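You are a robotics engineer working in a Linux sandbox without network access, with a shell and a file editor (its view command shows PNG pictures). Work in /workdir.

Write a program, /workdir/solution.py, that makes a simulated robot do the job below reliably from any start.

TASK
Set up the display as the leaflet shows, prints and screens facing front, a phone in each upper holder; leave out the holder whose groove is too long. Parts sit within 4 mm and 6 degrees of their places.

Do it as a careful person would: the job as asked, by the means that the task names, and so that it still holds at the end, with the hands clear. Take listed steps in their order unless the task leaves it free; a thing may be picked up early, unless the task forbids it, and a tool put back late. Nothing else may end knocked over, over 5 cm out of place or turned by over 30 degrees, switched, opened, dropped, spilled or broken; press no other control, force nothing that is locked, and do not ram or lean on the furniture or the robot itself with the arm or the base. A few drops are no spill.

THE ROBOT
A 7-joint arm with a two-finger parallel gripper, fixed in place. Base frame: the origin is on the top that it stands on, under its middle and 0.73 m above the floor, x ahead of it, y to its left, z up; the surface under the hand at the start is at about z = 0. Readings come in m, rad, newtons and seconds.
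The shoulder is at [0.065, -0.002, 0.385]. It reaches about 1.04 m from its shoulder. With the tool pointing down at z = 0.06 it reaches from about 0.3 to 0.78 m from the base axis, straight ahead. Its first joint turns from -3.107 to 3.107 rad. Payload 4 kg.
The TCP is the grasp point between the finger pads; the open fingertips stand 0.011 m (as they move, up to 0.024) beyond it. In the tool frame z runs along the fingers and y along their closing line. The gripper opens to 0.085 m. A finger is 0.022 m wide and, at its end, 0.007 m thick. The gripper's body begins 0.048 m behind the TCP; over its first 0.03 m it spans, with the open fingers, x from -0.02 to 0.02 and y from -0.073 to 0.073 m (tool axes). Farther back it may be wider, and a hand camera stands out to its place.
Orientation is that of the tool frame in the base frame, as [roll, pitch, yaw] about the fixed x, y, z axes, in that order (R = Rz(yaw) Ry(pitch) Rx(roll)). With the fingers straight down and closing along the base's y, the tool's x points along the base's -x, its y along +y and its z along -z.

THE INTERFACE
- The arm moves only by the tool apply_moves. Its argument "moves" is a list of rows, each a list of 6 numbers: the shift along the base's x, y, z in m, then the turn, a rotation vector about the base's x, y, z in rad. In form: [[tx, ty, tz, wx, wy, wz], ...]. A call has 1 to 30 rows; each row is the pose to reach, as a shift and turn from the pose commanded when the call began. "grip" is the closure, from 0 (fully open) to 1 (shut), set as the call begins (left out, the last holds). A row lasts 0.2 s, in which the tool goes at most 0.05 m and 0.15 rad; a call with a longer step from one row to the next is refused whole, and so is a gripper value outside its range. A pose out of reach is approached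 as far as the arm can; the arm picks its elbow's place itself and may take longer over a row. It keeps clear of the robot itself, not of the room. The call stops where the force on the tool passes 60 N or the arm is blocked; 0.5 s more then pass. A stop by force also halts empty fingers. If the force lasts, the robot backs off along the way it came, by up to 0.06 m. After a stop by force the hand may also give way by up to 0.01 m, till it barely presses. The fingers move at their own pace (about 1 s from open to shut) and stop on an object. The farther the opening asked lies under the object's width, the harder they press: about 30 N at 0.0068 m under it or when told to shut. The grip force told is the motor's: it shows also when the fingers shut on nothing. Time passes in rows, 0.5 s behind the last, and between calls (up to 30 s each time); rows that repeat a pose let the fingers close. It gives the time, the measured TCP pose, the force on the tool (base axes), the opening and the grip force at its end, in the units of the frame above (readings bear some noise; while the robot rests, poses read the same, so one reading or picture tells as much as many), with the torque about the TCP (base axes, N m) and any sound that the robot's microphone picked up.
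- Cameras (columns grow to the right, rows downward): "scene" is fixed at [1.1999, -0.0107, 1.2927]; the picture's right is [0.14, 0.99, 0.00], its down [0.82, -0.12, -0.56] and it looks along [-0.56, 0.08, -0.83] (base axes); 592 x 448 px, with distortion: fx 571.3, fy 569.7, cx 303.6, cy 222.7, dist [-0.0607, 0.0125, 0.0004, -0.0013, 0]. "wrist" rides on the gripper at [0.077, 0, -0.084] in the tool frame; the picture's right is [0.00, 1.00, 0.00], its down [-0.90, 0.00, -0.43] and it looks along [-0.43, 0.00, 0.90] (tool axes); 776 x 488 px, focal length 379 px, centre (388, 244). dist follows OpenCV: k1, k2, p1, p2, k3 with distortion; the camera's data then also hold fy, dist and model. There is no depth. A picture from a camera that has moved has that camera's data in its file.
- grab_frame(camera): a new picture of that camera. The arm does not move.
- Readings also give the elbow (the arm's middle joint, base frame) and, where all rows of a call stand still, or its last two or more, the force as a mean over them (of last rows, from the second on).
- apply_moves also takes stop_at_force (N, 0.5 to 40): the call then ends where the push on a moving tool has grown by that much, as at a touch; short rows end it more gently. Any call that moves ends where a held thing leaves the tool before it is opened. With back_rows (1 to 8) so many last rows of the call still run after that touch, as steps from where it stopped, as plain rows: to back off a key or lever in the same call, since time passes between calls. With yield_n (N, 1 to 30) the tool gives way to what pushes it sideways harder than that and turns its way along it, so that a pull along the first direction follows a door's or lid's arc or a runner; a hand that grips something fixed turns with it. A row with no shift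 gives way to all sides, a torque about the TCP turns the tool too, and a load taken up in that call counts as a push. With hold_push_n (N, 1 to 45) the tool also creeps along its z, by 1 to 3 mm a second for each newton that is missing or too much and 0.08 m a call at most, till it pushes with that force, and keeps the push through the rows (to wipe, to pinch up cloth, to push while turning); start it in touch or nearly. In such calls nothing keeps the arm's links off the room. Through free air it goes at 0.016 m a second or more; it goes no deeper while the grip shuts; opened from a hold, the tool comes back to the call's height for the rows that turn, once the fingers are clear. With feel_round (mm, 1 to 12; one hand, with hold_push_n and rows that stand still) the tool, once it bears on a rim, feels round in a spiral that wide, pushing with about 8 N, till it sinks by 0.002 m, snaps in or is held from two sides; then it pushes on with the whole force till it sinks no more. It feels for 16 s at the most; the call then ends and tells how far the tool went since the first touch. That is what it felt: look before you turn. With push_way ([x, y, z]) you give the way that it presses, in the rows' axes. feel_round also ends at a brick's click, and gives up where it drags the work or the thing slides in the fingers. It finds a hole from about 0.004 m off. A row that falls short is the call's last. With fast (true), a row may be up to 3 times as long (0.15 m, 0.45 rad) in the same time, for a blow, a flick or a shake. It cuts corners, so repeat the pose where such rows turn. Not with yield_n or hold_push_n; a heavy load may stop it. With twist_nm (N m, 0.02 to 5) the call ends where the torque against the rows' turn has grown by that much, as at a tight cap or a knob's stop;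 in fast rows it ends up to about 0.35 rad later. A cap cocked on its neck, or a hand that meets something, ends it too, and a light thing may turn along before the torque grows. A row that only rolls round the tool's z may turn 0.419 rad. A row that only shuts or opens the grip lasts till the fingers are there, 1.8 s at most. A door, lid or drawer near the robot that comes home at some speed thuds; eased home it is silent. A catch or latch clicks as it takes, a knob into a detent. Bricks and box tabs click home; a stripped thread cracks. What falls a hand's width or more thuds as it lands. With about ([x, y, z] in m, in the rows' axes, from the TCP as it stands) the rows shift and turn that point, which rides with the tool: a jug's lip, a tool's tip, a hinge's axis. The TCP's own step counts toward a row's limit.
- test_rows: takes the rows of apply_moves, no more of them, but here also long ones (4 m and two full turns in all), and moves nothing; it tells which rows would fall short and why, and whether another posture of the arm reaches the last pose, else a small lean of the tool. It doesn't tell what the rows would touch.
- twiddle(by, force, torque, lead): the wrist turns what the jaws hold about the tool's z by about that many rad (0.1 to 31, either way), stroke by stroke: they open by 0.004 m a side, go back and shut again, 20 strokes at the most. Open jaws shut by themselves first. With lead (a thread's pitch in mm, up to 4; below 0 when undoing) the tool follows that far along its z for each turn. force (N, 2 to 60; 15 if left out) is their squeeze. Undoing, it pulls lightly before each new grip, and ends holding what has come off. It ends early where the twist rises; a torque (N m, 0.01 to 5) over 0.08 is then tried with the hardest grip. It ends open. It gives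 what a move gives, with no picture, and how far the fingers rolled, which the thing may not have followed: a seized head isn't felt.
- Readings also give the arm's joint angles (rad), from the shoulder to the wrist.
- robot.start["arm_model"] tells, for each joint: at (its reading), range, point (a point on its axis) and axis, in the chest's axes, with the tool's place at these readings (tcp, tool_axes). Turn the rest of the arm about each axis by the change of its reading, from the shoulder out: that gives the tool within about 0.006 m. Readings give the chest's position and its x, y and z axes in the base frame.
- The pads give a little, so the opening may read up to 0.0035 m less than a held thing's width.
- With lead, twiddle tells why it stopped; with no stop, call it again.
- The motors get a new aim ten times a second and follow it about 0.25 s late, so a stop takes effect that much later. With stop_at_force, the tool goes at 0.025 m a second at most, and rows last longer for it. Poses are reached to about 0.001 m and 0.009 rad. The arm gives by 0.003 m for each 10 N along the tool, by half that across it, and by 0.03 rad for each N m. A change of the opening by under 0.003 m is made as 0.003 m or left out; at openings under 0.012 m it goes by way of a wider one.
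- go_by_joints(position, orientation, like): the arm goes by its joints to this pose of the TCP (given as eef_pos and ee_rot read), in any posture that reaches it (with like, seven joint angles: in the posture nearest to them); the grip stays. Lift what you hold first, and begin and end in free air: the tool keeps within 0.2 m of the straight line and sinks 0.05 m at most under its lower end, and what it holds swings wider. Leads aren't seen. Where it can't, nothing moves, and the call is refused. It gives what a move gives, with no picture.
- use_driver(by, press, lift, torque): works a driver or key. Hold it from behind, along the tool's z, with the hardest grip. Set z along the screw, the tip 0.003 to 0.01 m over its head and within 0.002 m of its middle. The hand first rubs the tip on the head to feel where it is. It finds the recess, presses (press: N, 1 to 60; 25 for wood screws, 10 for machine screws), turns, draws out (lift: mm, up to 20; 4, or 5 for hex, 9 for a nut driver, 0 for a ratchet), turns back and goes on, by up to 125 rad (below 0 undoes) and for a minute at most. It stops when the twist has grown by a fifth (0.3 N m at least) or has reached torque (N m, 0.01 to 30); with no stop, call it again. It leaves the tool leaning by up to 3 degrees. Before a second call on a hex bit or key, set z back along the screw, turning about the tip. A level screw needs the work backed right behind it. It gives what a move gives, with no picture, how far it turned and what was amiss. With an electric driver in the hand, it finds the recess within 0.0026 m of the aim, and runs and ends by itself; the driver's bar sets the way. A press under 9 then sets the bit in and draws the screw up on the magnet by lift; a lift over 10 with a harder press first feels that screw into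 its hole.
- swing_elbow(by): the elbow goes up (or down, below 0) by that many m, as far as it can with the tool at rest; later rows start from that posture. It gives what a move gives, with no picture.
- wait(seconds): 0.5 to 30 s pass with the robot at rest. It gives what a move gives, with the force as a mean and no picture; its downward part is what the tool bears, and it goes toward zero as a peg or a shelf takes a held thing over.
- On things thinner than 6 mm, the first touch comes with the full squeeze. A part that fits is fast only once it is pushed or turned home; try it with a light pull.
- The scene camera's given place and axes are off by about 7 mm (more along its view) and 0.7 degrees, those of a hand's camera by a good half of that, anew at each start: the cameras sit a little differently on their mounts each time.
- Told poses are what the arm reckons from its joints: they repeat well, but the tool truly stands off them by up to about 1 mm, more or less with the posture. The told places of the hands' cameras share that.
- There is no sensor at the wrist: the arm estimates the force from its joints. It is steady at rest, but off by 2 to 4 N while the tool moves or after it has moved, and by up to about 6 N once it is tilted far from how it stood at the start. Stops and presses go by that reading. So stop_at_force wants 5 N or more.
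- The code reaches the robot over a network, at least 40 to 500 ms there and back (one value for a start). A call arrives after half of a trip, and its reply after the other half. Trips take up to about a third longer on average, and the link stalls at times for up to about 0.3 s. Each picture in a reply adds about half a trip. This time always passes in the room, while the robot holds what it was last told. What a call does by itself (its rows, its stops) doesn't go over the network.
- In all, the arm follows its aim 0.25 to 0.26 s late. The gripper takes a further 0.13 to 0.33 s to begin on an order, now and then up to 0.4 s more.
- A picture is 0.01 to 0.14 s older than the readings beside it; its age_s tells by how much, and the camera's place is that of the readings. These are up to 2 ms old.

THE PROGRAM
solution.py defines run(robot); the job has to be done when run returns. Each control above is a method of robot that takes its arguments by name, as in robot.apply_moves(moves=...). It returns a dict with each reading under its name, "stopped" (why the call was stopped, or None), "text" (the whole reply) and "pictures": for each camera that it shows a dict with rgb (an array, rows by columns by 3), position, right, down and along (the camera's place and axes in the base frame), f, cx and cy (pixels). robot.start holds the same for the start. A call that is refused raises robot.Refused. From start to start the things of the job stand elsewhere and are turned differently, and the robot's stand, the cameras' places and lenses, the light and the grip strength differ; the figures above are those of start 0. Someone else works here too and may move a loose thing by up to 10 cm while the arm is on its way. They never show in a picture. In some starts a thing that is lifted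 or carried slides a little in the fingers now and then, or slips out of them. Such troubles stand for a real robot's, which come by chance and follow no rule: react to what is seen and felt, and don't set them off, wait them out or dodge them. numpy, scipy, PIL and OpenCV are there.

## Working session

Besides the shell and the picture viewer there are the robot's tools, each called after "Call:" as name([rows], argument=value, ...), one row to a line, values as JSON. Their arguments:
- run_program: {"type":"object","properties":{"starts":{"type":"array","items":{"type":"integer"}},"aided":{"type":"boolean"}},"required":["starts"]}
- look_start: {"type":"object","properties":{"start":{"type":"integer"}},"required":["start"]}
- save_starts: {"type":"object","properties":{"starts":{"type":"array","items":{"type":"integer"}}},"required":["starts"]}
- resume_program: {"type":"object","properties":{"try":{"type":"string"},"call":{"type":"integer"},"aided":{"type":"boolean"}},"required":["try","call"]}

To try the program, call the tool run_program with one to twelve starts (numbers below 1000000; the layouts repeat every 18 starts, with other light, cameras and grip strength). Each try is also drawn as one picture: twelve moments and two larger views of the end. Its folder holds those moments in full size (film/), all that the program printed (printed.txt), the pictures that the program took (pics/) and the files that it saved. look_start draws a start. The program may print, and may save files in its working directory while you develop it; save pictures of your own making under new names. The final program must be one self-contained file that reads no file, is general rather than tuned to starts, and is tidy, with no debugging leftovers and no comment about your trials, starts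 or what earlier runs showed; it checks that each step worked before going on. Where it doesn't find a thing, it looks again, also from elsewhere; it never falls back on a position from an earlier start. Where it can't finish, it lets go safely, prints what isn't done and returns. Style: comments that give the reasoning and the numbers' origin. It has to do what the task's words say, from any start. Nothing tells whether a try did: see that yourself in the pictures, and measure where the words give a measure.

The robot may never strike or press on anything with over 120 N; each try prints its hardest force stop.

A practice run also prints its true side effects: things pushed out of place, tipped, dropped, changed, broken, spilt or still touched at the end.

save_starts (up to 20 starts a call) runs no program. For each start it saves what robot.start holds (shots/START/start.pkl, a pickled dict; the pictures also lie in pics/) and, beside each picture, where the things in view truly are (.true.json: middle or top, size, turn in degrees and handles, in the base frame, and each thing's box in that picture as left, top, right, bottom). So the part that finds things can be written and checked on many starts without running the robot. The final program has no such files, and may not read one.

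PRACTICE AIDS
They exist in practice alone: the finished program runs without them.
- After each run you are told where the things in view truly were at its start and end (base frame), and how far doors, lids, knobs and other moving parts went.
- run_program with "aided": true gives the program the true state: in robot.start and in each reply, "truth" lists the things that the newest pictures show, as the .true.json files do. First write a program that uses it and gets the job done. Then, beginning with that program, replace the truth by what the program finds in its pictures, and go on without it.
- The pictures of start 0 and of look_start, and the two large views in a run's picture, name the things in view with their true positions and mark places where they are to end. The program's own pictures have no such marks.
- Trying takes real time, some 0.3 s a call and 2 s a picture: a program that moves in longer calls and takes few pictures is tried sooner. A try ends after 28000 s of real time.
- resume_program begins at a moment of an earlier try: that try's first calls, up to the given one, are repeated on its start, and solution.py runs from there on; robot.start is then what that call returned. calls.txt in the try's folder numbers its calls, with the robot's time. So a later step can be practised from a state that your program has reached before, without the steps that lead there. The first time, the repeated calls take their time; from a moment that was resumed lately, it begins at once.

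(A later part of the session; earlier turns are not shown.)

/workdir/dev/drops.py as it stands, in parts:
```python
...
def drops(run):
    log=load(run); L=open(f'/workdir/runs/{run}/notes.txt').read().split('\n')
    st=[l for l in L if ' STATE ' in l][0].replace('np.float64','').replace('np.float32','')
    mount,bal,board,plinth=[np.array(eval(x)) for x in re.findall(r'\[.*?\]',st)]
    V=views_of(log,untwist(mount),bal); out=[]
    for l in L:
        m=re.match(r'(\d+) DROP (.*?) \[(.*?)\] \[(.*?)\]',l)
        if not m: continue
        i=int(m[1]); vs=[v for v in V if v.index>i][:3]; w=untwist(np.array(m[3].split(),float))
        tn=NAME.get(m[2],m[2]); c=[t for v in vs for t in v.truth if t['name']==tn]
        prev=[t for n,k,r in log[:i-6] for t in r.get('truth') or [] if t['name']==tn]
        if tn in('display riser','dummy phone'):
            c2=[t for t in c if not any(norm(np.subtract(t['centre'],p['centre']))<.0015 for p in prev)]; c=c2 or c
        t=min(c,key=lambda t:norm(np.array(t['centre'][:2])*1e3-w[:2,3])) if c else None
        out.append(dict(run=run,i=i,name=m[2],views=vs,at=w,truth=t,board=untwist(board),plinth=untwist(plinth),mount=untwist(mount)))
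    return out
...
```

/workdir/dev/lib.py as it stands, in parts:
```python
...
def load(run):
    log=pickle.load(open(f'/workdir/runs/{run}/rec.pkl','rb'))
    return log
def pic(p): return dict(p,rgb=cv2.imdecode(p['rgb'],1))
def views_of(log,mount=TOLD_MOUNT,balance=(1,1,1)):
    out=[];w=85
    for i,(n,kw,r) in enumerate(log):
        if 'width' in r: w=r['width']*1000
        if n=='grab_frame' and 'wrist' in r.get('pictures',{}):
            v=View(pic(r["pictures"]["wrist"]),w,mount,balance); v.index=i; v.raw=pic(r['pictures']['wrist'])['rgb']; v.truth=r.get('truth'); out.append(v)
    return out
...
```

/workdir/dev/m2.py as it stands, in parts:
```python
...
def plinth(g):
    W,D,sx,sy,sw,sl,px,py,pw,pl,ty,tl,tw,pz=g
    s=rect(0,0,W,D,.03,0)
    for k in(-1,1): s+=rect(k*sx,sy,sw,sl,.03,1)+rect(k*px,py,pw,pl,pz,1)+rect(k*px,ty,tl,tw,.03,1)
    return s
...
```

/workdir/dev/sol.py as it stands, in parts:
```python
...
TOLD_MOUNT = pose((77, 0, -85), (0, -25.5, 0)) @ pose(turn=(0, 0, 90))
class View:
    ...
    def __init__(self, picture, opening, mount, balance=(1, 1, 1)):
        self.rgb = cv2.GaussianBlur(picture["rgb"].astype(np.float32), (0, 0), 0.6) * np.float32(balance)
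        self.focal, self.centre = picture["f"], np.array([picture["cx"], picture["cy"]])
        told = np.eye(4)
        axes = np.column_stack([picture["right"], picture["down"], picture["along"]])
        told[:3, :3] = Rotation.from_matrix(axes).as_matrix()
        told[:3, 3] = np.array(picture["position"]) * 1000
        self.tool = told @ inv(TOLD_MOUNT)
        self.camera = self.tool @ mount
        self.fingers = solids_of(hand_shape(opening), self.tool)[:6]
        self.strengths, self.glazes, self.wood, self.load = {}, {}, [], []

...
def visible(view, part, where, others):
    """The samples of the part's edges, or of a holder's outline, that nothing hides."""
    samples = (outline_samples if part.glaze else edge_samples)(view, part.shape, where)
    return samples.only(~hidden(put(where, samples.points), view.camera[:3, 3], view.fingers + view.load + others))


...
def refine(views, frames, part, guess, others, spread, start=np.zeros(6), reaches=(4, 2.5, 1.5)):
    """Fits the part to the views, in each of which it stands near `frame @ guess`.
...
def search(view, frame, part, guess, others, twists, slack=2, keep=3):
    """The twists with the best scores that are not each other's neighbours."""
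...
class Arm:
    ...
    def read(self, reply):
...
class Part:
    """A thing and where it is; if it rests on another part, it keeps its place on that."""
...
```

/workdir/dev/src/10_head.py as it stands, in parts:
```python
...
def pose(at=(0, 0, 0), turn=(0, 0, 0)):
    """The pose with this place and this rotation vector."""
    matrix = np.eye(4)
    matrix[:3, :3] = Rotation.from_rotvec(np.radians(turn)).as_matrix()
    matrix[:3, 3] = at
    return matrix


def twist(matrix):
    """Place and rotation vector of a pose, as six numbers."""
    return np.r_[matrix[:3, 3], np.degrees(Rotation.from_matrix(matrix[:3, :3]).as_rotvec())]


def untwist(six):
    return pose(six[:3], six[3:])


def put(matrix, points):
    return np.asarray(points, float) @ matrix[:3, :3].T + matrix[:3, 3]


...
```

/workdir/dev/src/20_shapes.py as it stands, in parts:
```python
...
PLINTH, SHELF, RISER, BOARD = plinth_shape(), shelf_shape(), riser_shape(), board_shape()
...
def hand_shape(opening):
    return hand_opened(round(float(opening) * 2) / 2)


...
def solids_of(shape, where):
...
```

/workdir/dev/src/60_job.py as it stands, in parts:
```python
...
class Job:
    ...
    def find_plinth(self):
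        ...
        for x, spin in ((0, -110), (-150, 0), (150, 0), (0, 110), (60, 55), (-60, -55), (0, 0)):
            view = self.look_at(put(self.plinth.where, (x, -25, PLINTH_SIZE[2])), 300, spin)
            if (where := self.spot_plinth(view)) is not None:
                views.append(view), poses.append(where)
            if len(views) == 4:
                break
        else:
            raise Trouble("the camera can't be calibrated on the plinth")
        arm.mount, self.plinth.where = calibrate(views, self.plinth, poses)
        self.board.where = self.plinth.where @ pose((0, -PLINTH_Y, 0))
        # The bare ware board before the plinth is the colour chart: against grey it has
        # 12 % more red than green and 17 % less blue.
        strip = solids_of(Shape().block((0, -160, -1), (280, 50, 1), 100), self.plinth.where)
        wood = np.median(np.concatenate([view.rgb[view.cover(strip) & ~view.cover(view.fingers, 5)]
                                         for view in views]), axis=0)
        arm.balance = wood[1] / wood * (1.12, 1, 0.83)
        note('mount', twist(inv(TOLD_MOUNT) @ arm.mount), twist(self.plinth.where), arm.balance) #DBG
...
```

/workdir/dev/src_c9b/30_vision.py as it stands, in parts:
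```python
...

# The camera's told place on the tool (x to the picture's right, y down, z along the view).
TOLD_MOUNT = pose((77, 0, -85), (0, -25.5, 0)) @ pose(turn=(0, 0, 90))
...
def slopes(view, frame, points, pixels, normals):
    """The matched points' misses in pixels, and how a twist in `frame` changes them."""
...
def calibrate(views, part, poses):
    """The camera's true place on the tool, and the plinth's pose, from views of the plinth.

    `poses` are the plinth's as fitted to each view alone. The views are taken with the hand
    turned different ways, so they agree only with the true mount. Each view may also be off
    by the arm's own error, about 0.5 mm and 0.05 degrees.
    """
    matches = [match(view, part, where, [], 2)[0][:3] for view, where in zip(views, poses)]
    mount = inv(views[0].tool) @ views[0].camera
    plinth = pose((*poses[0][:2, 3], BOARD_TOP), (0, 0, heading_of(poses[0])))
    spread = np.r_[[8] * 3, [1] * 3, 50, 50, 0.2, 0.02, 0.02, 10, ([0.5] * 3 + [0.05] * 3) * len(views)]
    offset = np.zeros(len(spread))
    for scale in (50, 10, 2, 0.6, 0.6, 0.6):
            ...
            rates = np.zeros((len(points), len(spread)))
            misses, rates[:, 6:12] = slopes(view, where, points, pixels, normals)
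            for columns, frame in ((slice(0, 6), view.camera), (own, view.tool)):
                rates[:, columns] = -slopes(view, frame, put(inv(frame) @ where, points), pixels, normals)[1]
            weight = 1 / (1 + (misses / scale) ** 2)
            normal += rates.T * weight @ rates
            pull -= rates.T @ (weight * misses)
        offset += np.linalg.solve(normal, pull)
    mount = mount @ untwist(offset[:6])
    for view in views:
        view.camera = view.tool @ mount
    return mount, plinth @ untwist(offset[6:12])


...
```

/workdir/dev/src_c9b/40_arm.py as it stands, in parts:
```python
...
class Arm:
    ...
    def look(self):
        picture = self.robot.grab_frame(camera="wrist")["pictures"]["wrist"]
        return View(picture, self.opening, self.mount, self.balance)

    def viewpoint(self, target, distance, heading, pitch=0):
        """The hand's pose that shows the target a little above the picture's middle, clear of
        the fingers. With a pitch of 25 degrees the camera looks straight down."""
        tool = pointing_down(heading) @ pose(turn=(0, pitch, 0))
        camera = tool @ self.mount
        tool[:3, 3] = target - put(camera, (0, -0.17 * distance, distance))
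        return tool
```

```bash
cd /workdir/dev; cat > t49.py <<'EOF'
from lib import *
import glob,os,re
rows=[]
for d in sorted(glob.glob('/workdir/runs/04[067]_start*')+glob.glob('/workdir/runs/05[05]_start*')):
    N=open(d+'/notes.txt').read()
    vec=lambda l:[np.array(x.split(),float) for x in re.findall(r'\[(.*?)\]',l)]
    m=vec(re.search(r'^\d+ mount .*',N,re.M)[0])[0]
    h=re.search(r'^(\d+) held shelf .*',N,re.M)
    if not h: continue
    after=N[h.start():]
    dn=vec(re.search(r'^\d+ down .*',after,re.M)[0])[1]
    g=re.findall(r'^\d+ grasp shelf .*',N[:h.start()],re.M)[-1]
    log=load(os.path.basename(d)); f=[r['pictures']['wrist']['f'] for n,k,r in log[:8] if n=='grab_frame'][0]
    rows.append((m[2],os.path.basename(d),m,vec(h[0])[0],dn,f,g.split(']')[1]))
for r in sorted(rows,key=lambda r:r[0]): print(r[1],r[2][:3],'held',r[3][:3],'down z',r[4][2],'f %.0f'%r[5],r[6])
log=load('055_start155')
for i in (68,74,77,79,87):
    print(i,[(t['name'],t['centre'],t['tilt']) for t in log[i][2].get('truth') or [] if 'shelf' in t['name']],log[i-1][2]['eef_pos'])
for i in (82,84,122): print(i,[(t['name'],t['centre'],t['tilt']) for t in log[i][2].get('truth') or [] if 'shelf' in t['name']],log[i][2]['eef_pos'])
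EOF
python3 t49.py
```

```text
055_start155 [ -3.06  -1.17 -13.4 ] held [ 2.42 -0.17 -5.31] down z 4.16 f 379  180.00 0.00
050_start137 [ -0.17   7.03 -11.9 ] held [ 0.11 -0.51 -3.75] down z 2.66 f 379  180.00 0.00
040_start106 [ -1.23  -0.14 -11.6 ] held [ 0.54  0.17 -1.9 ] down z 1.41 f 379  0.00 0.00
040_start101 [ -3.3   -1.73 -10.6 ] held [ 0.2   0.3  -0.48] down z 0.86 f 379  180.00 0.00
055_start154 [ 2.36 -2.08 -7.86] held [-0.52 -0.09 -0.27] down z 0.41 f 379  180.00 0.00
047_start129 [ 0.36 -1.99 -7.74] held [ 0.28  0.05 -0.61] down z 0.01 f 379  0.00 0.00
047_start135 [-0.55 -4.79 -5.59] held [ 0.58  0.24 -0.13] down z -0.24 f 379  180.00 15.00
046_start123 [-0.27 -1.49 -5.42] held [0.16 0.39 0.21] down z -0.08 f 379  0.00 40.00
040_start100 [ 2.49  1.18 -4.55] held [-0.19  0.27 -0.57] down z 0.51 f 379  180.00 0.00
055_start152 [ 3.61  1.59 -4.45] held [-0.03 -0.02 -0.39] down z 0.12 f 379  0.00 0.00
047_start126 [ 1.16 -0.11 -3.86] held [-0.38  0.29 -0.58] down z 0.42 f 379  180.00 0.00
046_start120 [ 0.72 -1.02 -3.71] held [-0.15  0.03 -0.62] down z 0.3 f 379  180.00 0.00
047_start131 [-1.25 -6.   -3.64] held [ 0.03  0.14 -0.23] down z 0.28 f 379  180.00 35.00
055_start159 [ 1.79 -1.47 -3.47] held [0.03 0.33 0.01] down z 0.7 f 379  0.00 40.00
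050_start147 [-3.45 -5.12 -3.37] held [-0.19  0.29 -0.86] down z 0.23 f 379  0.00 5.00
055_start157 [-0.08 -0.41 -3.15] held [-0.   -0.14 -0.5 ] down z 0.11 f 379  180.00 0.00
046_start119 [ 0.91 -3.66 -2.87] held [ 0.02  0.22 -0.01] down z 0.03 f 379  180.00 0.00
050_start138 [-1.75  4.44 -2.87] held [-0.33  0.3  -0.53] down z -0.0 f 379  180.00 0.00
047_start132 [ 0.47  1.39 -2.55] held [ 0.42  0.15 -0.19] down z 0.2 f 379  180.00 0.00
050_start145 [-0.04  2.5  -2.39] held [-0.24  0.28 -0.29] down z -0.03 f 379  180.00 0.00
046_start116 [ 2.27 -4.17 -2.28] held [0.2  0.02 0.13] down z 0.31 f 379  0.00 0.00
046_start114 [ 0.92  2.75 -1.97] held [-0.15 -0.08 -0.66] down z 0.51 f 379  180.00 0.00
055_start148 [ 0.2   5.17 -1.96] held [-0.22  0.63 -0.62] down z 0.83 f 379  180.00 25.00
046_start118 [ 2.   -2.81 -1.46] held [-0.61  0.05 -0.68] down z 0.12 f 379  180.00 0.00
050_start143 [ 0.25  2.08 -1.35] held [ 0.25  0.31 -0.35] down z 5.68 f 379  180.00 15.00
050_start140 [-0.5  -1.24 -1.21] held [-0.06  0.14 -0.57] down z 0.22 f 379  180.00 5.00
055_start151 [ 1.26  4.61 -0.82] held [0.63 0.04 0.07] down z -0.15 f 379  180.00 0.00
040_start111 [-3.92 -0.49 -0.74] held [0.1  0.12 0.11] down z 0.16 f 379  0.00 5.00
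040_start103 [-2.13 -1.8  -0.65] held [ 0.05  0.3  -0.46] down z 5.95 f 379  180.00 0.00
047_start127 [-1.54  2.92 -0.59] held [ 0.23  0.02 -0.41] down z 0.21 f 379  180.00 0.00
046_start115 [ 0.09  2.58 -0.48] held [ 0.23  0.07 -0.49] down z 0.03 f 379  180.00 0.00
055_start153 [-3.34  0.4  -0.15] held [ 0.37  0.5  -0.5 ] down z 0.23 f 379  180.00 15.00
040_start107 [1.48 0.86 0.06] held [ 0.03  0.23 -0.79] down z -0.27 f 379  180.00 15.00
055_start150 [2.72 1.6  0.2 ] held [ 0.38  0.04 -0.22] down z -0.0 f 379  180.00 0.00
050_start136 [-4.04  3.28  0.43] held [ 0.1   0.09 -0.47] down z -0.19 f 379  180.00 0.00
046_start113 [-0.47  2.16  0.54] held [ 0.12  0.01 -0.18] down z 0.43 f 379  180.00 35.00
040_start105 [-0.41  0.36  1.01] held [ 0.92  0.11 -0.07] down z 0.71 f 379  0.00 40.00
047_start125 [-3.73  0.48  1.08] held [-0.24  0.44 -0.14] down z 0.02 f 379  180.00 15.00
046_start117 [ 2.4  -4.45  1.2 ] held [0.55 0.57 0.33] down z 0.02 f 379  180.00 15.00
047_start128 [ 5.69 -1.07  1.87] held [ 0.52  0.11 -0.36] down z 0.24 f 379  180.00 0.00
040_start110 [-3.7  -0.89  1.91] held [-0.13  0.28 -0.24] down z 0.04 f 379  180.00 0.00
046_start122 [1.23 0.6  1.96] held [ 0.13  0.01 -0.25] down z -0.06 f 379  180.00 0.00
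040_start108 [0.4  1.89 2.07] held [-0.19 -0.06  0.37] down z 0.53 f 379  180.00 0.00
050_start144 [2.95 1.54 2.65] held [-0.34  0.   -0.65] down z -0.13 f 379  180.00 0.00
047_start124 [-0.54 -2.21  2.67] held [ 0.05  0.01 -0.2 ] down z 0.06 f 379  0.00 0.00
050_start139 [0.67 1.66 3.1 ] held [-0.22  0.21 -0.57] down z 0.09 f 379  180.00 0.00
050_start146 [4.64 2.44 3.35] held [0.18 0.09 0.01] down z 0.55 f 379  180.00 0.00
055_start149 [-0.14  1.3   3.4 ] held [ 0.12 -0.01 -0.5 ] down z 0.23 f 379  180.00 35.00
040_start104 [-3.15  0.41  3.92] held [-0.14  0.21 -0.36] down z 0.19 f 379  180.00 0.00
050_start141 [ 1.71 -3.05  4.39] held [-0.06  0.19  0.09] down z 0.38 f 379  0.00 40.00
046_start112 [-4.01  4.69  4.48] held [ 0.11  0.47 -0.55] down z 0.41 f 379  180.00 25.00
050_start142 [-1.03  4.25  4.69] held [-0.32  0.11 -0.52] down z -0.03 f 379  0.00 0.00
055_start158 [ 4.56 -1.    4.94] held [-0.27  0.16 -0.64] down z -0.58 f 379  180.00 5.00
040_start109 [ 2.82 -1.29  5.75] held [-0.26  0.39 -0.48] down z -0.18 f 379  180.00 0.00
047_start130 [ 1.73 -2.55  6.03] held [ 0.28  0.47 -0.33] down z 0.56 f 379  180.00 25.00
047_start133 [-3.48  0.98  6.6 ] held [ 0.44 -0.16 -0.29] down z -0.08 f 379  180.00 0.00
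055_start156 [2.44 3.16 6.63] held [-0.35  0.01 -0.12] down z 0.37 f 379  180.00 0.00
046_start121 [-3.17 -0.04  6.85] held [ 0.03  0.1  -0.3 ] down z 0.21 f 379  180.00 0.00
047_start134 [-2.6  -1.85 10.  ] held [-0.3   0.13 -0.69] down z -0.01 f 379  0.00 0.00
68 [('display shelf', [0.462, -0.493, 0.029], 0)] [0.4638, -0.494, 0.1007]
74 [('display shelf', [0.462, -0.493, 0.079], 0)] [0.4615, -0.4935, 0.1002]
77 [('display shelf', [0.377, -0.124, 0.158], 1)] [0.3777, -0.1235, 0.1785]
79 [('display shelf', [0.377, -0.123, 0.129], 1)] [0.3777, -0.1226, 0.1486]
87 [('display shelf', [0.378, -0.124, 0.159], 0)] [0.3786, -0.1232, 0.1792]
82 [('display shelf', [0.379, -0.124, 0.112], 0)] [0.3797, -0.1239, 0.1323]
84 [('display shelf', [0.379, -0.123, 0.112], 0)] [0.3794, -0.1232, 0.1324]
122 [('display shelf', [0.38, -0.124, 0.122], 0)] [0.3801, -0.1231, 0.1424]
```

```bash
cd /workdir/dev; cat > t50.py <<'EOF'
from lib import *
import glob,os,re
for run in sys.argv[1:]:
    N=open(f'/workdir/runs/{run}/notes.txt').read()
    vec=lambda l:[np.array(x.split(),float) for x in re.findall(r'\[(.*?)\]',l)]
    m=vec(re.search(r'^\d+ mount .*',N,re.M)[0])
    log=load(run)[:100]; V=views_of(log,TOLD_MOUNT@untwist(m[0]),m[2])
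    p=[r['pictures']['wrist'] for n,k,r in log if n=='grab_frame'][0]
    print(run,m[0],{k:v for k,v in p.items() if k not in('rgb','position','right','down','along')})
    print(' told mount vs tool:',[twist(inv(pose(np.array(log[v.index-1][2]['eef_pos'])*1e3)@pose(turn=np.degrees(Rotation.from_euler('xyz',log[v.index-1][2]['ee_rot']).as_rotvec())))@v.tool)[:3] for v in V[:30:6]])
    P=untwist(m[1]); part=Part('plinth',PLINTH,P)
    for v in V:
        # free fit in the camera's frame
        best=None
        for dz in (0,-3,-6,3):
            f=refine([v],[v.camera],part,inv(v.camera)@P,[],(5,5,10,.3,.3,.3),np.array([0,0,dz,0,0,0.]),(4,2.5,1.5))
            if best is None or f.share>best.share: best=f
        if best.count>60 and best.share>.7:
            d=np.median(put(inv(v.camera)@P,visible(v,part,P,[]).points)[:,2])
            print('  ',v.index,'dist %.0f'%d,best.offset,'%.2f'%best.share,best.count)
EOF
python3 t50.py 055_start155 050_start137 055_start157
```

```text
055_start155 [ -3.06  -1.17 -13.4   -0.29   0.25  -0.87] {'f': 378.7, 'cx': 388.0, 'cy': 244.0, 'age_s': 0.021}
 told mount vs tool: [array([-2.32,  0.02,  3.64]), array([-2.1 ,  0.2 ,  4.07]), array([-2.37,  0.32,  4.25]), array([-2.3 ,  0.03,  4.39]), array([-1.79,  0.06,  4.21])]
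   5 dist 496 [-1.57 -1.2   0.85  0.08  0.21 -0.03] 1.00 474
   8 dist 317 [-0.43 -1.33  0.78 -0.25  0.04 -0.03] 0.98 407
   11 dist 323 [ 1.5   1.75  0.14  0.35 -0.2  -0.07] 1.00 432
   13 dist 314 [-0.34  0.85  0.13  0.12  0.04 -0.03] 1.00 512
   16 dist 318 [-1.57 -0.52 -0.84 -0.09  0.26  0.04] 1.00 351
   18 dist 421 [-0.72  0.18 -0.59  0.07  0.12 -0.02] 1.00 340
   20 dist 390 [-0.39  0.41 -0.17  0.1   0.   -0.06] 1.00 418
   22 dist 338 [-0.19 -0.35  1.63 -0.08  0.02 -0.07] 1.00 116
   25 dist 448 [ 2.27  1.13  0.72  0.24 -0.25 -0.12] 1.00 267
   27 dist 289 [ 0.34  1.81  1.11  0.25  0.01 -0.1 ] 1.00 269
   29 dist 200 [-0.8   0.6   0.81  0.04  0.09  0.03] 1.00 137
   35 dist 205 [-0.56  0.75  0.8   0.08  0.06  0.07] 1.00 109
   37 dist 208 [-0.32  0.86  0.56  0.14 -0.06 -0.02] 0.99 191
   49 dist 206 [-0.16  1.04  0.57  0.15  0.05 -0.02] 0.99 115
   55 dist 206 [-0.17  1.13  0.71  0.17  0.05 -0.01] 1.00 114
   57 dist 211 [ 0.08  1.25  0.34  0.19 -0.01 -0.08] 0.90 205
   66 dist 208 [ 0.06  1.8   0.57  0.43  0.14 -0.15] 0.70 175
   89 dist 238 [ 1.01 -1.01  0.   -0.1  -0.32 -0.11] 0.72 308
   99 dist 238 [ 1.8   0.16 -0.85  0.03 -0.36  0.06] 0.72 307
050_start137 [ -0.17   7.03 -11.9   -0.22   0.22  -0.15] {'f': 378.7, 'cx': 388.0, 'cy': 244.0, 'age_s': 0.024}
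 told mount vs tool: [array([ 0.17, -0.46,  2.82]), array([-0.16, -0.12,  3.08]), array([0.16, 0.01, 2.88]), array([-0.27, -0.36,  3.04]), array([ 0.09, -0.15,  2.87])]
   5 dist 494 [-1.3  -0.23  0.91  0.11 -0.01 -0.11] 1.00 470
   8 dist 319 [-1.51 -0.09  0.04 -0.02  0.21  0.04] 1.00 380
   11 dist 323 [ 0.51  0.31  0.23  0.02 -0.13 -0.08] 1.00 418
   13 dist 315 [0.09 0.42 0.46 0.04 0.06 0.02] 0.99 489
   17 dist 319 [ 0.11 -0.33 -0.13  0.03 -0.02 -0.03] 1.00 399
   19 dist 422 [-1.08  0.55  0.61  0.14  0.03 -0.15] 0.80 293
   21 dist 389 [-0.14  0.84  0.24  0.1  -0.02 -0.09] 1.00 363
   23 dist 340 [ 0.24 -0.68  0.65 -0.07  0.02 -0.06] 0.99 116
   26 dist 451 [-0.39  0.9  -0.01  0.14 -0.18 -0.11] 0.99 202
   28 dist 201 [-0.5   0.24 -0.96  0.06  0.01  0.  ] 1.00 134
   34 dist 207 [-0.47  0.18  0.04  0.02  0.04 -0.01] 1.00 109
   36 dist 211 [ 0.21  0.6  -0.17  0.1  -0.12 -0.1 ] 0.99 185
   48 dist 208 [-0.58  0.73 -0.18  0.15  0.    0.01] 1.00 111
   54 dist 208 [-0.62  0.74 -0.37  0.13  0.05  0.02] 1.00 110
   56 dist 207 [ 0.27  0.77  0.01  0.15 -0.05 -0.12] 0.95 184
   85 dist 269 [ 0.81 -0.53  0.62 -0.11 -0.35 -0.26] 0.70 317
   87 dist 206 [-0.19 -0.25 -0.73  0.04  0.01 -0.21] 0.81 162
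   93 dist 200 [-0.22 -0.55 -0.2   0.01 -0.08 -0.21] 0.84 149
055_start157 [-0.08 -0.41 -3.15 -0.15  0.47  0.26] {'f': 378.7, 'cx': 388.0, 'cy': 244.0, 'age_s': 0.041}
 told mount vs tool: [array([ 0.1 , -0.37,  0.08]), array([ 0.49, -0.57,  0.08]), array([-0.05, -0.61, -0.19]), array([-0.04, -0.2 ,  0.16]), array([-0.43, -0.11, -0.08])]
   5 dist 473 [ 0.21 -1.47  0.11 -0.11  0.01 -0.06] 1.00 584
   8 dist 314 [-0.73 -0.35  0.28  0.01  0.13 -0.03] 1.00 367
   11 dist 313 [ 0.42  0.37  0.32  0.06 -0.11 -0.1 ] 1.00 468
   13 dist 314 [-0.27  0.25 -0.03  0.01  0.03 -0.03] 1.00 483
   16 dist 318 [ 0.41 -0.04 -0.09 -0.03 -0.03  0.02] 1.00 371
   18 dist 421 [-0.96 -0.16  0.41 -0.    0.04 -0.01] 0.97 358
   20 dist 410 [-0.93  0.98  0.09  0.1   0.04 -0.04] 1.00 348
   22 dist 351 [ 0.22  0.12 -0.36  0.01  0.02 -0.02] 1.00 146
   25 dist 454 [ 1.2   1.2   1.04  0.12 -0.21 -0.06] 1.00 335
   27 dist 292 [ 0.22  0.29  0.14  0.05 -0.04 -0.05] 1.00 258
   29 dist 195 [-0.33  0.29  0.29  0.02  0.07  0.01] 1.00 131
   35 dist 199 [-0.18  0.31 -0.08  0.01  0.07  0.02] 1.00 108
   37 dist 203 [ 0.36  0.91  0.36  0.08 -0.12 -0.04] 0.98 179
   49 dist 201 [-0.31  0.66  0.16  0.08  0.02  0.05] 1.00 108
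   55 dist 202 [-0.23  0.53 -0.13  0.05  0.06  0.07] 1.00 107
   57 dist 204 [-0.47  1.12  0.    0.18  0.1   0.05] 0.99 182
   66 dist 204 [-0.03 -0.04 -0.26  0.08  0.02 -0.07] 0.70 169
   88 dist 213 [ 0.53 -0.67 -0.53 -0.03 -0.04 -0.25] 0.74 176
   94 dist 202 [ 0.08 -0.18  0.06 -0.06 -0.11 -0.1 ] 0.84 148
```

```bash
cd /workdir/dev; cat > t51.py <<'EOF'
from lib import *
import glob,os,re
def tool(r):
    M=np.eye(4); M[:3,:3]=Rotation.from_euler('xyz',r['ee_rot']).as_matrix(); M[:3,3]=np.array(r['eef_pos'])*1e3; return M
def cam(p):
    M=np.eye(4); M[:3,:3]=Rotation.from_matrix(np.column_stack([p['right'],p['down'],p['along']])).as_matrix(); M[:3,3]=np.array(p['position'])*1e3; return M
rows=[]
for d in sorted(glob.glob('/workdir/runs/04[067]_start*')+glob.glob('/workdir/runs/05[05]_start*')):
    if not os.path.exists(d+'/rec.pkl'): continue
    log=load(os.path.basename(d)); s=log[0][2]
    if 'wrist' not in s.get('pictures',{}): continue
    a=twist(inv(tool(s))@cam(s['pictures']['wrist'])@inv(TOLD_MOUNT))
    B=np.array([twist(inv(tool(r if 'eef_pos' in r else log[i-1][2]))@cam(r['pictures']['wrist'])@inv(TOLD_MOUNT)) for i,(n,k,r) in enumerate(log) if n=='grab_frame'])
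    rows.append((os.path.basename(d),a,B.mean(0),B.std(0),B[:5].mean(0)))
print([k for k in [r for n,k,r in log if n=='grab_frame'][0]]); print(s['eef_pos'],s['ee_rot'],{k:v for k,v in s['pictures']['wrist'].items() if k!='rgb'})
for r in sorted(rows,key=lambda r:-norm(r[2][:3]))[:14]: print(r[0],'start',r[1],'mean',r[2],'sd',r[3])
A=np.array([r[1]-r[2] for r in rows]); print('start - mean',A.mean(0),A.std(0))
A=np.array([r[2] for r in rows if norm(r[2][:3])<.5]); print(len(A),len(rows),'usual mean',A.mean(0),A.std(0))
EOF
python3 t51.py; grep -n "TOLD_MOUNT\|\.tool\b" src/*.py | grep -v "grasp\.tool\|pinch\.tool" | cut -c1-170
```

```text
['stopped', 'text', 'taken', 'truth', 'pictures']
[0.4886, -0.2376, 0.3053] [3.141, 0.0, -3.141] {'position': array([ 0.41, -0.24,  0.39]), 'right': array([ 0.,  1., -0.]), 'down': array([ 0.9 , -0.  ,  0.43]), 'along': array([ 0.43, -0.  , -0.9 ]), 'f': 378.7, 'cx': 388.0, 'cy': 244.0, 'age_s': 0.042}
055_start155 start [-1.96 -0.44  3.86  0.03 -0.01 -0.03] mean [-1.87  0.21  4.1   0.01  0.07  0.03] sd [0.3  0.22 0.22 0.06 0.04 0.04]
050_start137 start [ 0.22  0.39  2.73 -0.13 -0.01 -0.06] mean [-0.08 -0.09  2.77  0.08  0.06 -0.02] sd [0.2  0.28 0.23 0.06 0.07 0.04]
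040_start106 start [-0.73  0.38  1.19  0.09 -0.04 -0.04] mean [-0.85 -0.08  1.52 -0.09 -0.   -0.06] sd [0.21 0.21 0.24 0.06 0.07 0.04]
040_start101 start [-0.38  0.25  0.61 -0.09  0.08  0.11] mean [-0.2  -0.37  0.47  0.   -0.01  0.11] sd [0.25 0.24 0.32 0.05 0.05 0.04]
047_start135 start [ 0.18  0.73 -0.02 -0.11 -0.01 -0.03] mean [-0.33 -0.45  0.06  0.11 -0.02  0.04] sd [0.33 0.33 0.24 0.09 0.08 0.07]
050_start145 start [-0.16 -0.25 -0.15  0.11 -0.04  0.01] mean [-0.13  0.48 -0.09 -0.09 -0.03 -0.02] sd [0.3  0.27 0.2  0.06 0.07 0.04]
055_start151 start [ 0.09 -0.2   0.08  0.01  0.06 -0.  ] mean [-0.47 -0.14  0.02  0.01 -0.02  0.01] sd [0.22 0.27 0.2  0.05 0.05 0.04]
046_start122 start [ 0.09 -0.11  0.09 -0.04 -0.01 -0.03] mean [-0.46  0.06  0.03 -0.01  0.01 -0.02] sd [0.21 0.22 0.22 0.04 0.04 0.04]
047_start129 start [ 0.29 -0.37 -0.31  0.05 -0.01  0.07] mean [-0.44 -0.08  0.05 -0.01  0.    0.04] sd [0.25 0.25 0.17 0.04 0.04 0.04]
046_start115 start [ 0.02  0.05  0.22  0.03  0.01 -0.  ] mean [-0.36  0.24  0.08 -0.03  0.02  0.01] sd [0.23 0.21 0.15 0.04 0.05 0.03]
040_start105 start [-0.26 -0.21  0.36 -0.01  0.01 -0.  ] mean [-0.35  0.16  0.19  0.02  0.04 -0.06] sd [0.25 0.24 0.26 0.05 0.05 0.05]
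055_start149 start [ 0.44 -0.15  0.34 -0.02  0.03 -0.01] mean [-0.41  0.04  0.12  0.01 -0.03  0.02] sd [0.2  0.22 0.15 0.05 0.05 0.03]
046_start117 start [-0.04  0.13  0.07  0.03  0.09  0.04] mean [-0.38 -0.17  0.08 -0.02  0.    0.06] sd [0.25 0.28 0.21 0.05 0.04 0.04]
047_start128 start [-0.24 -0.57 -0.03 -0.01 -0.09 -0.06] mean [-0.4   0.12  0.08 -0.07  0.06 -0.  ] sd [0.22 0.2  0.19 0.06 0.06 0.04]
start - mean [ 0.04 -0.01 -0.05  0.   -0.02 -0.  ] [0.43 0.46 0.18 0.1  0.08 0.04]
54 60 usual mean [-0.16  0.01  0.08 -0.01  0.02 -0.  ] [0.2  0.2  0.06 0.04 0.03 0.05]
src/30_vision.py:4:TOLD_MOUNT = pose((77, 0, -85), (0, -25.5, 0)) @ pose(turn=(0, 0, 90))
src/30_vision.py:17:        self.tool = told @ inv(TOLD_MOUNT)
src/30_vision.py:18:        self.camera = self.tool @ mount
src/30_vision.py:19:        self.fingers = solids_of(hand_shape(opening), self.tool)[:6]
src/30_vision.py:271:    mount = inv(views[0].tool) @ views[0].camera
src/30_vision.py:280:            view.camera = view.tool @ untwist(offset[own]) @ mount @ untwist(offset[:6])
src/30_vision.py:283:            for columns, frame in ((slice(0, 6), view.camera), (own, view.tool)):
src/30_vision.py:291:        view.camera = view.tool @ mount
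src/40_arm.py:21:        self.mount, self.balance = TOLD_MOUNT, np.ones(3)
src/60_job.py:94:            view.load = solids_of(self.load.shape, view.tool @ self.held)
src/60_job.py:174:        note('mount', twist(inv(TOLD_MOUNT) @ arm.mount), twist(self.plinth.where), arm.balance) #DBG
src/60_job.py:492:        down = -view.tool[2, :3]
src/60_job.py:499:        offset, share, _ = fit([view], [view.tool @ upright], part, inv(upright) @ self.held, self.around().solids,
src/60_job.py:504:        view.load = solids_of(part.shape, view.tool @ self.held)
src/60_job.py:505:        note('held', part.name, offset, share, _, items=[(part, view.tool @ self.held)], views=[view]) #DBG
```

```bash
cd /workdir/dev; cat > t52.py <<'EOF'
from lib import *
import glob,os,re
def tool(r):
    M=np.eye(4); M[:3,:3]=Rotation.from_euler('xyz',r['ee_rot']).as_matrix(); M[:3,3]=np.array(r['eef_pos'])*1e3; return M
def cam(p):
    M=np.eye(4); M[:3,:3]=Rotation.from_matrix(np.column_stack([p['right'],p['down'],p['along']])).as_matrix(); M[:3,3]=np.array(p['position'])*1e3; return M
res=[]
for d in sorted(glob.glob('/workdir/runs/04[67]_start*')+glob.glob('/workdir/runs/05[05]_start*')):
    log=load(os.path.basename(d))
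    T=[(tool(log[i-1][2]),cam(r['pictures']['wrist'])@inv(TOLD_MOUNT)) for i,(n,k,r) in enumerate(log) if n=='grab_frame' and 'eef_pos' in log[i-1][2]][:110]
    b=np.array([(c-a)[:3,3] for a,c in T]); t=np.array([(inv(a)@c)[:3,3] for a,c in T])
    # joint regression: constant in the base frame + constant in the tool frame
    A=np.concatenate([np.c_[np.eye(3),a[:3,:3]] for a,c in T]); x=np.linalg.solve(A.T@A+1e-3*np.eye(6),A.T@b.ravel()); r=(b.ravel()-A@x).reshape(-1,3)
    if norm(t.mean(0))<1: res.append(np.r_[x,b.std(0),t.std(0),r.std(0),[np.corrcoef(r[1:,k],r[:-1,k])[0,1] for k in range(3)]])
    if d.endswith(('151','149')): print(os.path.basename(d)); print(t[20:44].T)
R=np.array(res); print('base const mean/sd',R[:,:3].mean(0),R[:,:3].std(0)); print('tool const mean/sd',R[:,3:6].mean(0),R[:,3:6].std(0))
print('sd base',R[:,6:9].mean(0),'sd tool',R[:,9:12].mean(0),'sd resid',R[:,12:15].mean(0),'autocorr',R[:,15:].mean(0))
EOF
python3 t52.py
```

```text
055_start149
[[-0.17 -0.78 -0.51 -0.34 -0.27  0.05 -0.79 -0.62 -0.56 -0.44 -0.52 -0.09  0.04 -0.11 -0.23 -0.08 -0.47 -0.19 -0.51 -0.32 -0.19 -0.57 -0.21 -0.45]
 [ 0.06  0.3   0.16  0.17  0.26  0.28 -0.41  0.22  0.11 -0.11  0.1   0.46  0.05  0.23  0.17  0.42 -0.35 -0.32 -0.13 -0.27 -0.31  0.14  0.02  0.12]
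 [-0.17 -0.03  0.34 -0.05  0.03  0.12  0.3  -0.    0.1   0.02  0.14  0.02  0.16 -0.06  0.21  0.06  0.08  0.41  0.45  0.63  0.06  0.32  0.28  0.06]]
055_start151
[[-0.74 -0.43 -0.39 -0.27 -0.01 -0.62 -0.75 -0.57 -0.79 -0.62 -0.51 -0.43 -0.28 -0.29 -0.37 -0.45 -0.34 -0.01 -0.18 -0.08 -0.58 -0.25 -0.51 -0.48]
 [-0.31 -0.47  0.03  0.26  0.23 -0.49 -0.43 -0.25 -0.03 -0.16  0.51  0.21  0.62  0.02  0.27  0.34  0.41 -0.21 -0.61 -0.34 -0.32 -0.34 -0.22  0.07]
 [ 0.14  0.23 -0.04  0.1  -0.08  0.33  0.26 -0.07  0.13  0.23  0.    0.11  0.16  0.07  0.31  0.03  0.23  0.07  0.01 -0.12 -0.14  0.4  -0.14 -0.17]]
base const mean/sd [0.   0.01 0.42] [0.25 0.28 0.16]
tool const mean/sd [-0.14 -0.    0.48] [0.03 0.07 0.15]
sd base [0.2 0.2 0.2] sd tool [0.25 0.24 0.2 ] sd resid [0.18 0.17 0.2 ] autocorr [-0.03 -0.   -0.03]
```

```bash
cd /workdir/dev; cp -r src src_c10a; python3 - <<'EOF'
p='src/30_vision.py'; s=open(p).read()
old=s[s.index("# The camera's told place on the tool"):s.index("        self.fingers = solids_of(hand_shape(opening), self.tool)[:6]")]
new='''# The camera on the tool, near enough to aim it (x to the picture's right, y down, z along the view).
MOUNT = pose((77, 0, -85), (0, -25.5, 0)) @ pose(turn=(0, 0, 90))


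class View:
    """A picture of the hand's camera, with the pose and opening of the hand that took it.
    `misfit` is the camera's true pose in its told one."""

    def __init__(self, picture, tool, opening, misfit, balance):
        self.rgb = cv2.GaussianBlur(picture["rgb"].astype(np.float32), (0, 0), 0.6) * np.float32(balance)
        self.focal, self.centre = picture["f"], np.array([picture["cx"], picture["cy"]])
        self.told = pose(np.array(picture["position"]) * 1000)
        axes = np.column_stack([picture["right"], picture["down"], picture["along"]])
        self.told[:3, :3] = Rotation.from_matrix(axes).as_matrix()
        self.tool, self.camera = tool, self.told @ misfit
'''
s=s.replace(old,new)
s=s.replace('''    """The camera's true place on the tool, and the plinth's pose, from views of the plinth.
''','''    """The camera's misfit on its mount, and the plinth's pose, from views of the plinth.
''').replace("so they agree only with the true mount. Each view may also be off","so they agree only with the true misfit. Each view may also be off")
s=s.replace("    mount = inv(views[0].tool) @ views[0].camera\n","")
s=s.replace("            view.camera = view.tool @ untwist(offset[own]) @ mount @ untwist(offset[:6])\n","            view.camera = view.told @ untwist(offset[:6] + offset[own])\n")
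s=s.replace('''            for columns, frame in ((slice(0, 6), view.camera), (own, view.tool)):
                rates[:, columns] = -slopes(view, frame, put(inv(frame) @ where, points), pixels, normals)[1]
''','''            local = put(inv(view.camera) @ where, points)
            rates[:, :6] = rates[:, own] = -slopes(view, view.camera, local, pixels, normals)[1]
''')
s=s.replace('''    mount = mount @ untwist(offset[:6])
    for view in views:
        view.camera = view.tool @ mount
    return mount, plinth @ untwist(offset[6:12])
''','''    for view in views:
        view.camera = view.told @ untwist(offset[:6])
    return untwist(offset[:6]), plinth @ untwist(offset[6:12])
''')
open(p,'w').write(s)
p='src/40_arm.py'; s=open(p).read()
s=s.replace("self.mount, self.balance = TOLD_MOUNT, np.ones(3)","self.misfit, self.balance = np.eye(4), np.ones(3)           # the camera's, till it is calibrated")
s=s.replace("View(picture, self.opening, self.mount, self.balance)","View(picture, self.at, self.opening, self.misfit, self.balance)")
s=s.replace('''        camera = tool @ self.mount
        tool[:3, 3] = target - put(camera, (0, -0.17 * distance, distance))
''','''        tool[:3, 3] = target - put(tool @ MOUNT, (0, -0.17 * distance, distance))
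''')
open(p,'w').write(s)
p='src/60_job.py'; s=open(p).read()
s=s.replace("arm.mount, self.plinth.where = calibrate","arm.misfit, self.plinth.where = calibrate").replace("twist(inv(TOLD_MOUNT) @ arm.mount)","twist(arm.misfit)")
open(p,'w').write(s)
p='lib.py'; s=open(p).read()
s=s.replace("def views_of(log,mount=TOLD_MOUNT,balance=(1,1,1)):\n    out=[];w=85","TOLD_MOUNT=MOUNT\ndef views_of(log,mount=TOLD_MOUNT,balance=(1,1,1)):\n    out=[];w=85;at=np.eye(4)")
s=s.replace("        if 'width' in r: w=r['width']*1000\n","        if 'width' in r: w=r['width']*1000; at=pose(np.array(r['eef_pos'])*1e3,np.degrees(Rotation.from_euler('xyz',r['ee_rot']).as_rotvec()))\n")
s=s.replace('View(pic(r["pictures"]["wrist"]),w,mount,balance)','View(pic(r["pictures"]["wrist"]),at,w,inv(MOUNT)@mount,balance)')
open(p,'w').write(s)
EOF
grep -n "mount\|MOUNT" src/*.py | cut -c1-150; python3 build.py; python3 lint.py; python3 build.py hook.py
cat > t53.py <<'EOF'
from lib import *
import glob,os
# how far the last move's reading is from the pose at the picture (worst cases)
big=[]
for d in sorted(glob.glob('/workdir/runs/04[67]_start*')+glob.glob('/workdir/runs/05[05]_start*')):
    log=load(os.path.basename(d)); at=None; E=[]
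    for i,(n,k,r) in enumerate(log):
        if 'eef_pos' in r: at=pose(np.array(r['eef_pos'])*1e3,np.degrees(Rotation.from_euler('xyz',r['ee_rot']).as_rotvec()))
        if n=='grab_frame':
            p=r['pictures']['wrist']; M=pose(np.array(p['position'])*1e3); M[:3,:3]=Rotation.from_matrix(np.column_stack([p['right'],p['down'],p['along']])).as_matrix()
            E.append((i,twist(inv(at)@M@inv(MOUNT))))
    m=np.median([e for i,e in E],0)
    big+=[(norm((e-m)[:3]),norm((e-m)[3:]),os.path.basename(d),i) for i,e in E]
print(len(big),np.percentile([b[0] for b in big],[50,90,99,100]),np.percentile([b[1] for b in big],[50,90,99,100])); print(sorted(big)[-3:])
EOF
python3 t53.py
```

```text
src/20_shapes.py:176:# The robot's mounting plate, with the arm's foot and a mast on it.
src/30_vision.py:4:MOUNT = pose((77, 0, -85), (0, -25.5, 0)) @ pose(turn=(0, 0, 90))
src/30_vision.py:263:    """The camera's misfit on its mount, and the plinth's pose, from views of the plinth.
src/40_arm.py:160:        tool[:3, 3] = target - put(tool @ MOUNT, (0, -0.17 * distance, distance))
src/60_job.py:174:        note('mount', twist(arm.misfit), twist(self.plinth.where), arm.balance) #DBG
src/60_job.py:399:        """Slides the plinth forward if the shelf would come to lie on the robot's mounting plate.
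once: ['run']
1826 lines; >120: []
4787 [0.33 0.62 0.96 1.46] [0.07 0.12 0.22 0.59]
[(np.float64(1.3303885498109949), np.float64(0.17967728457386073), '055_start158', 145), (np.float64(1.3384967783582684), np.float64(0.18594644050839723), '047_start130', 8), (np.float64(1.4631861942789302), np.float64(0.1392528756393027), '050_start137', 204)]
```

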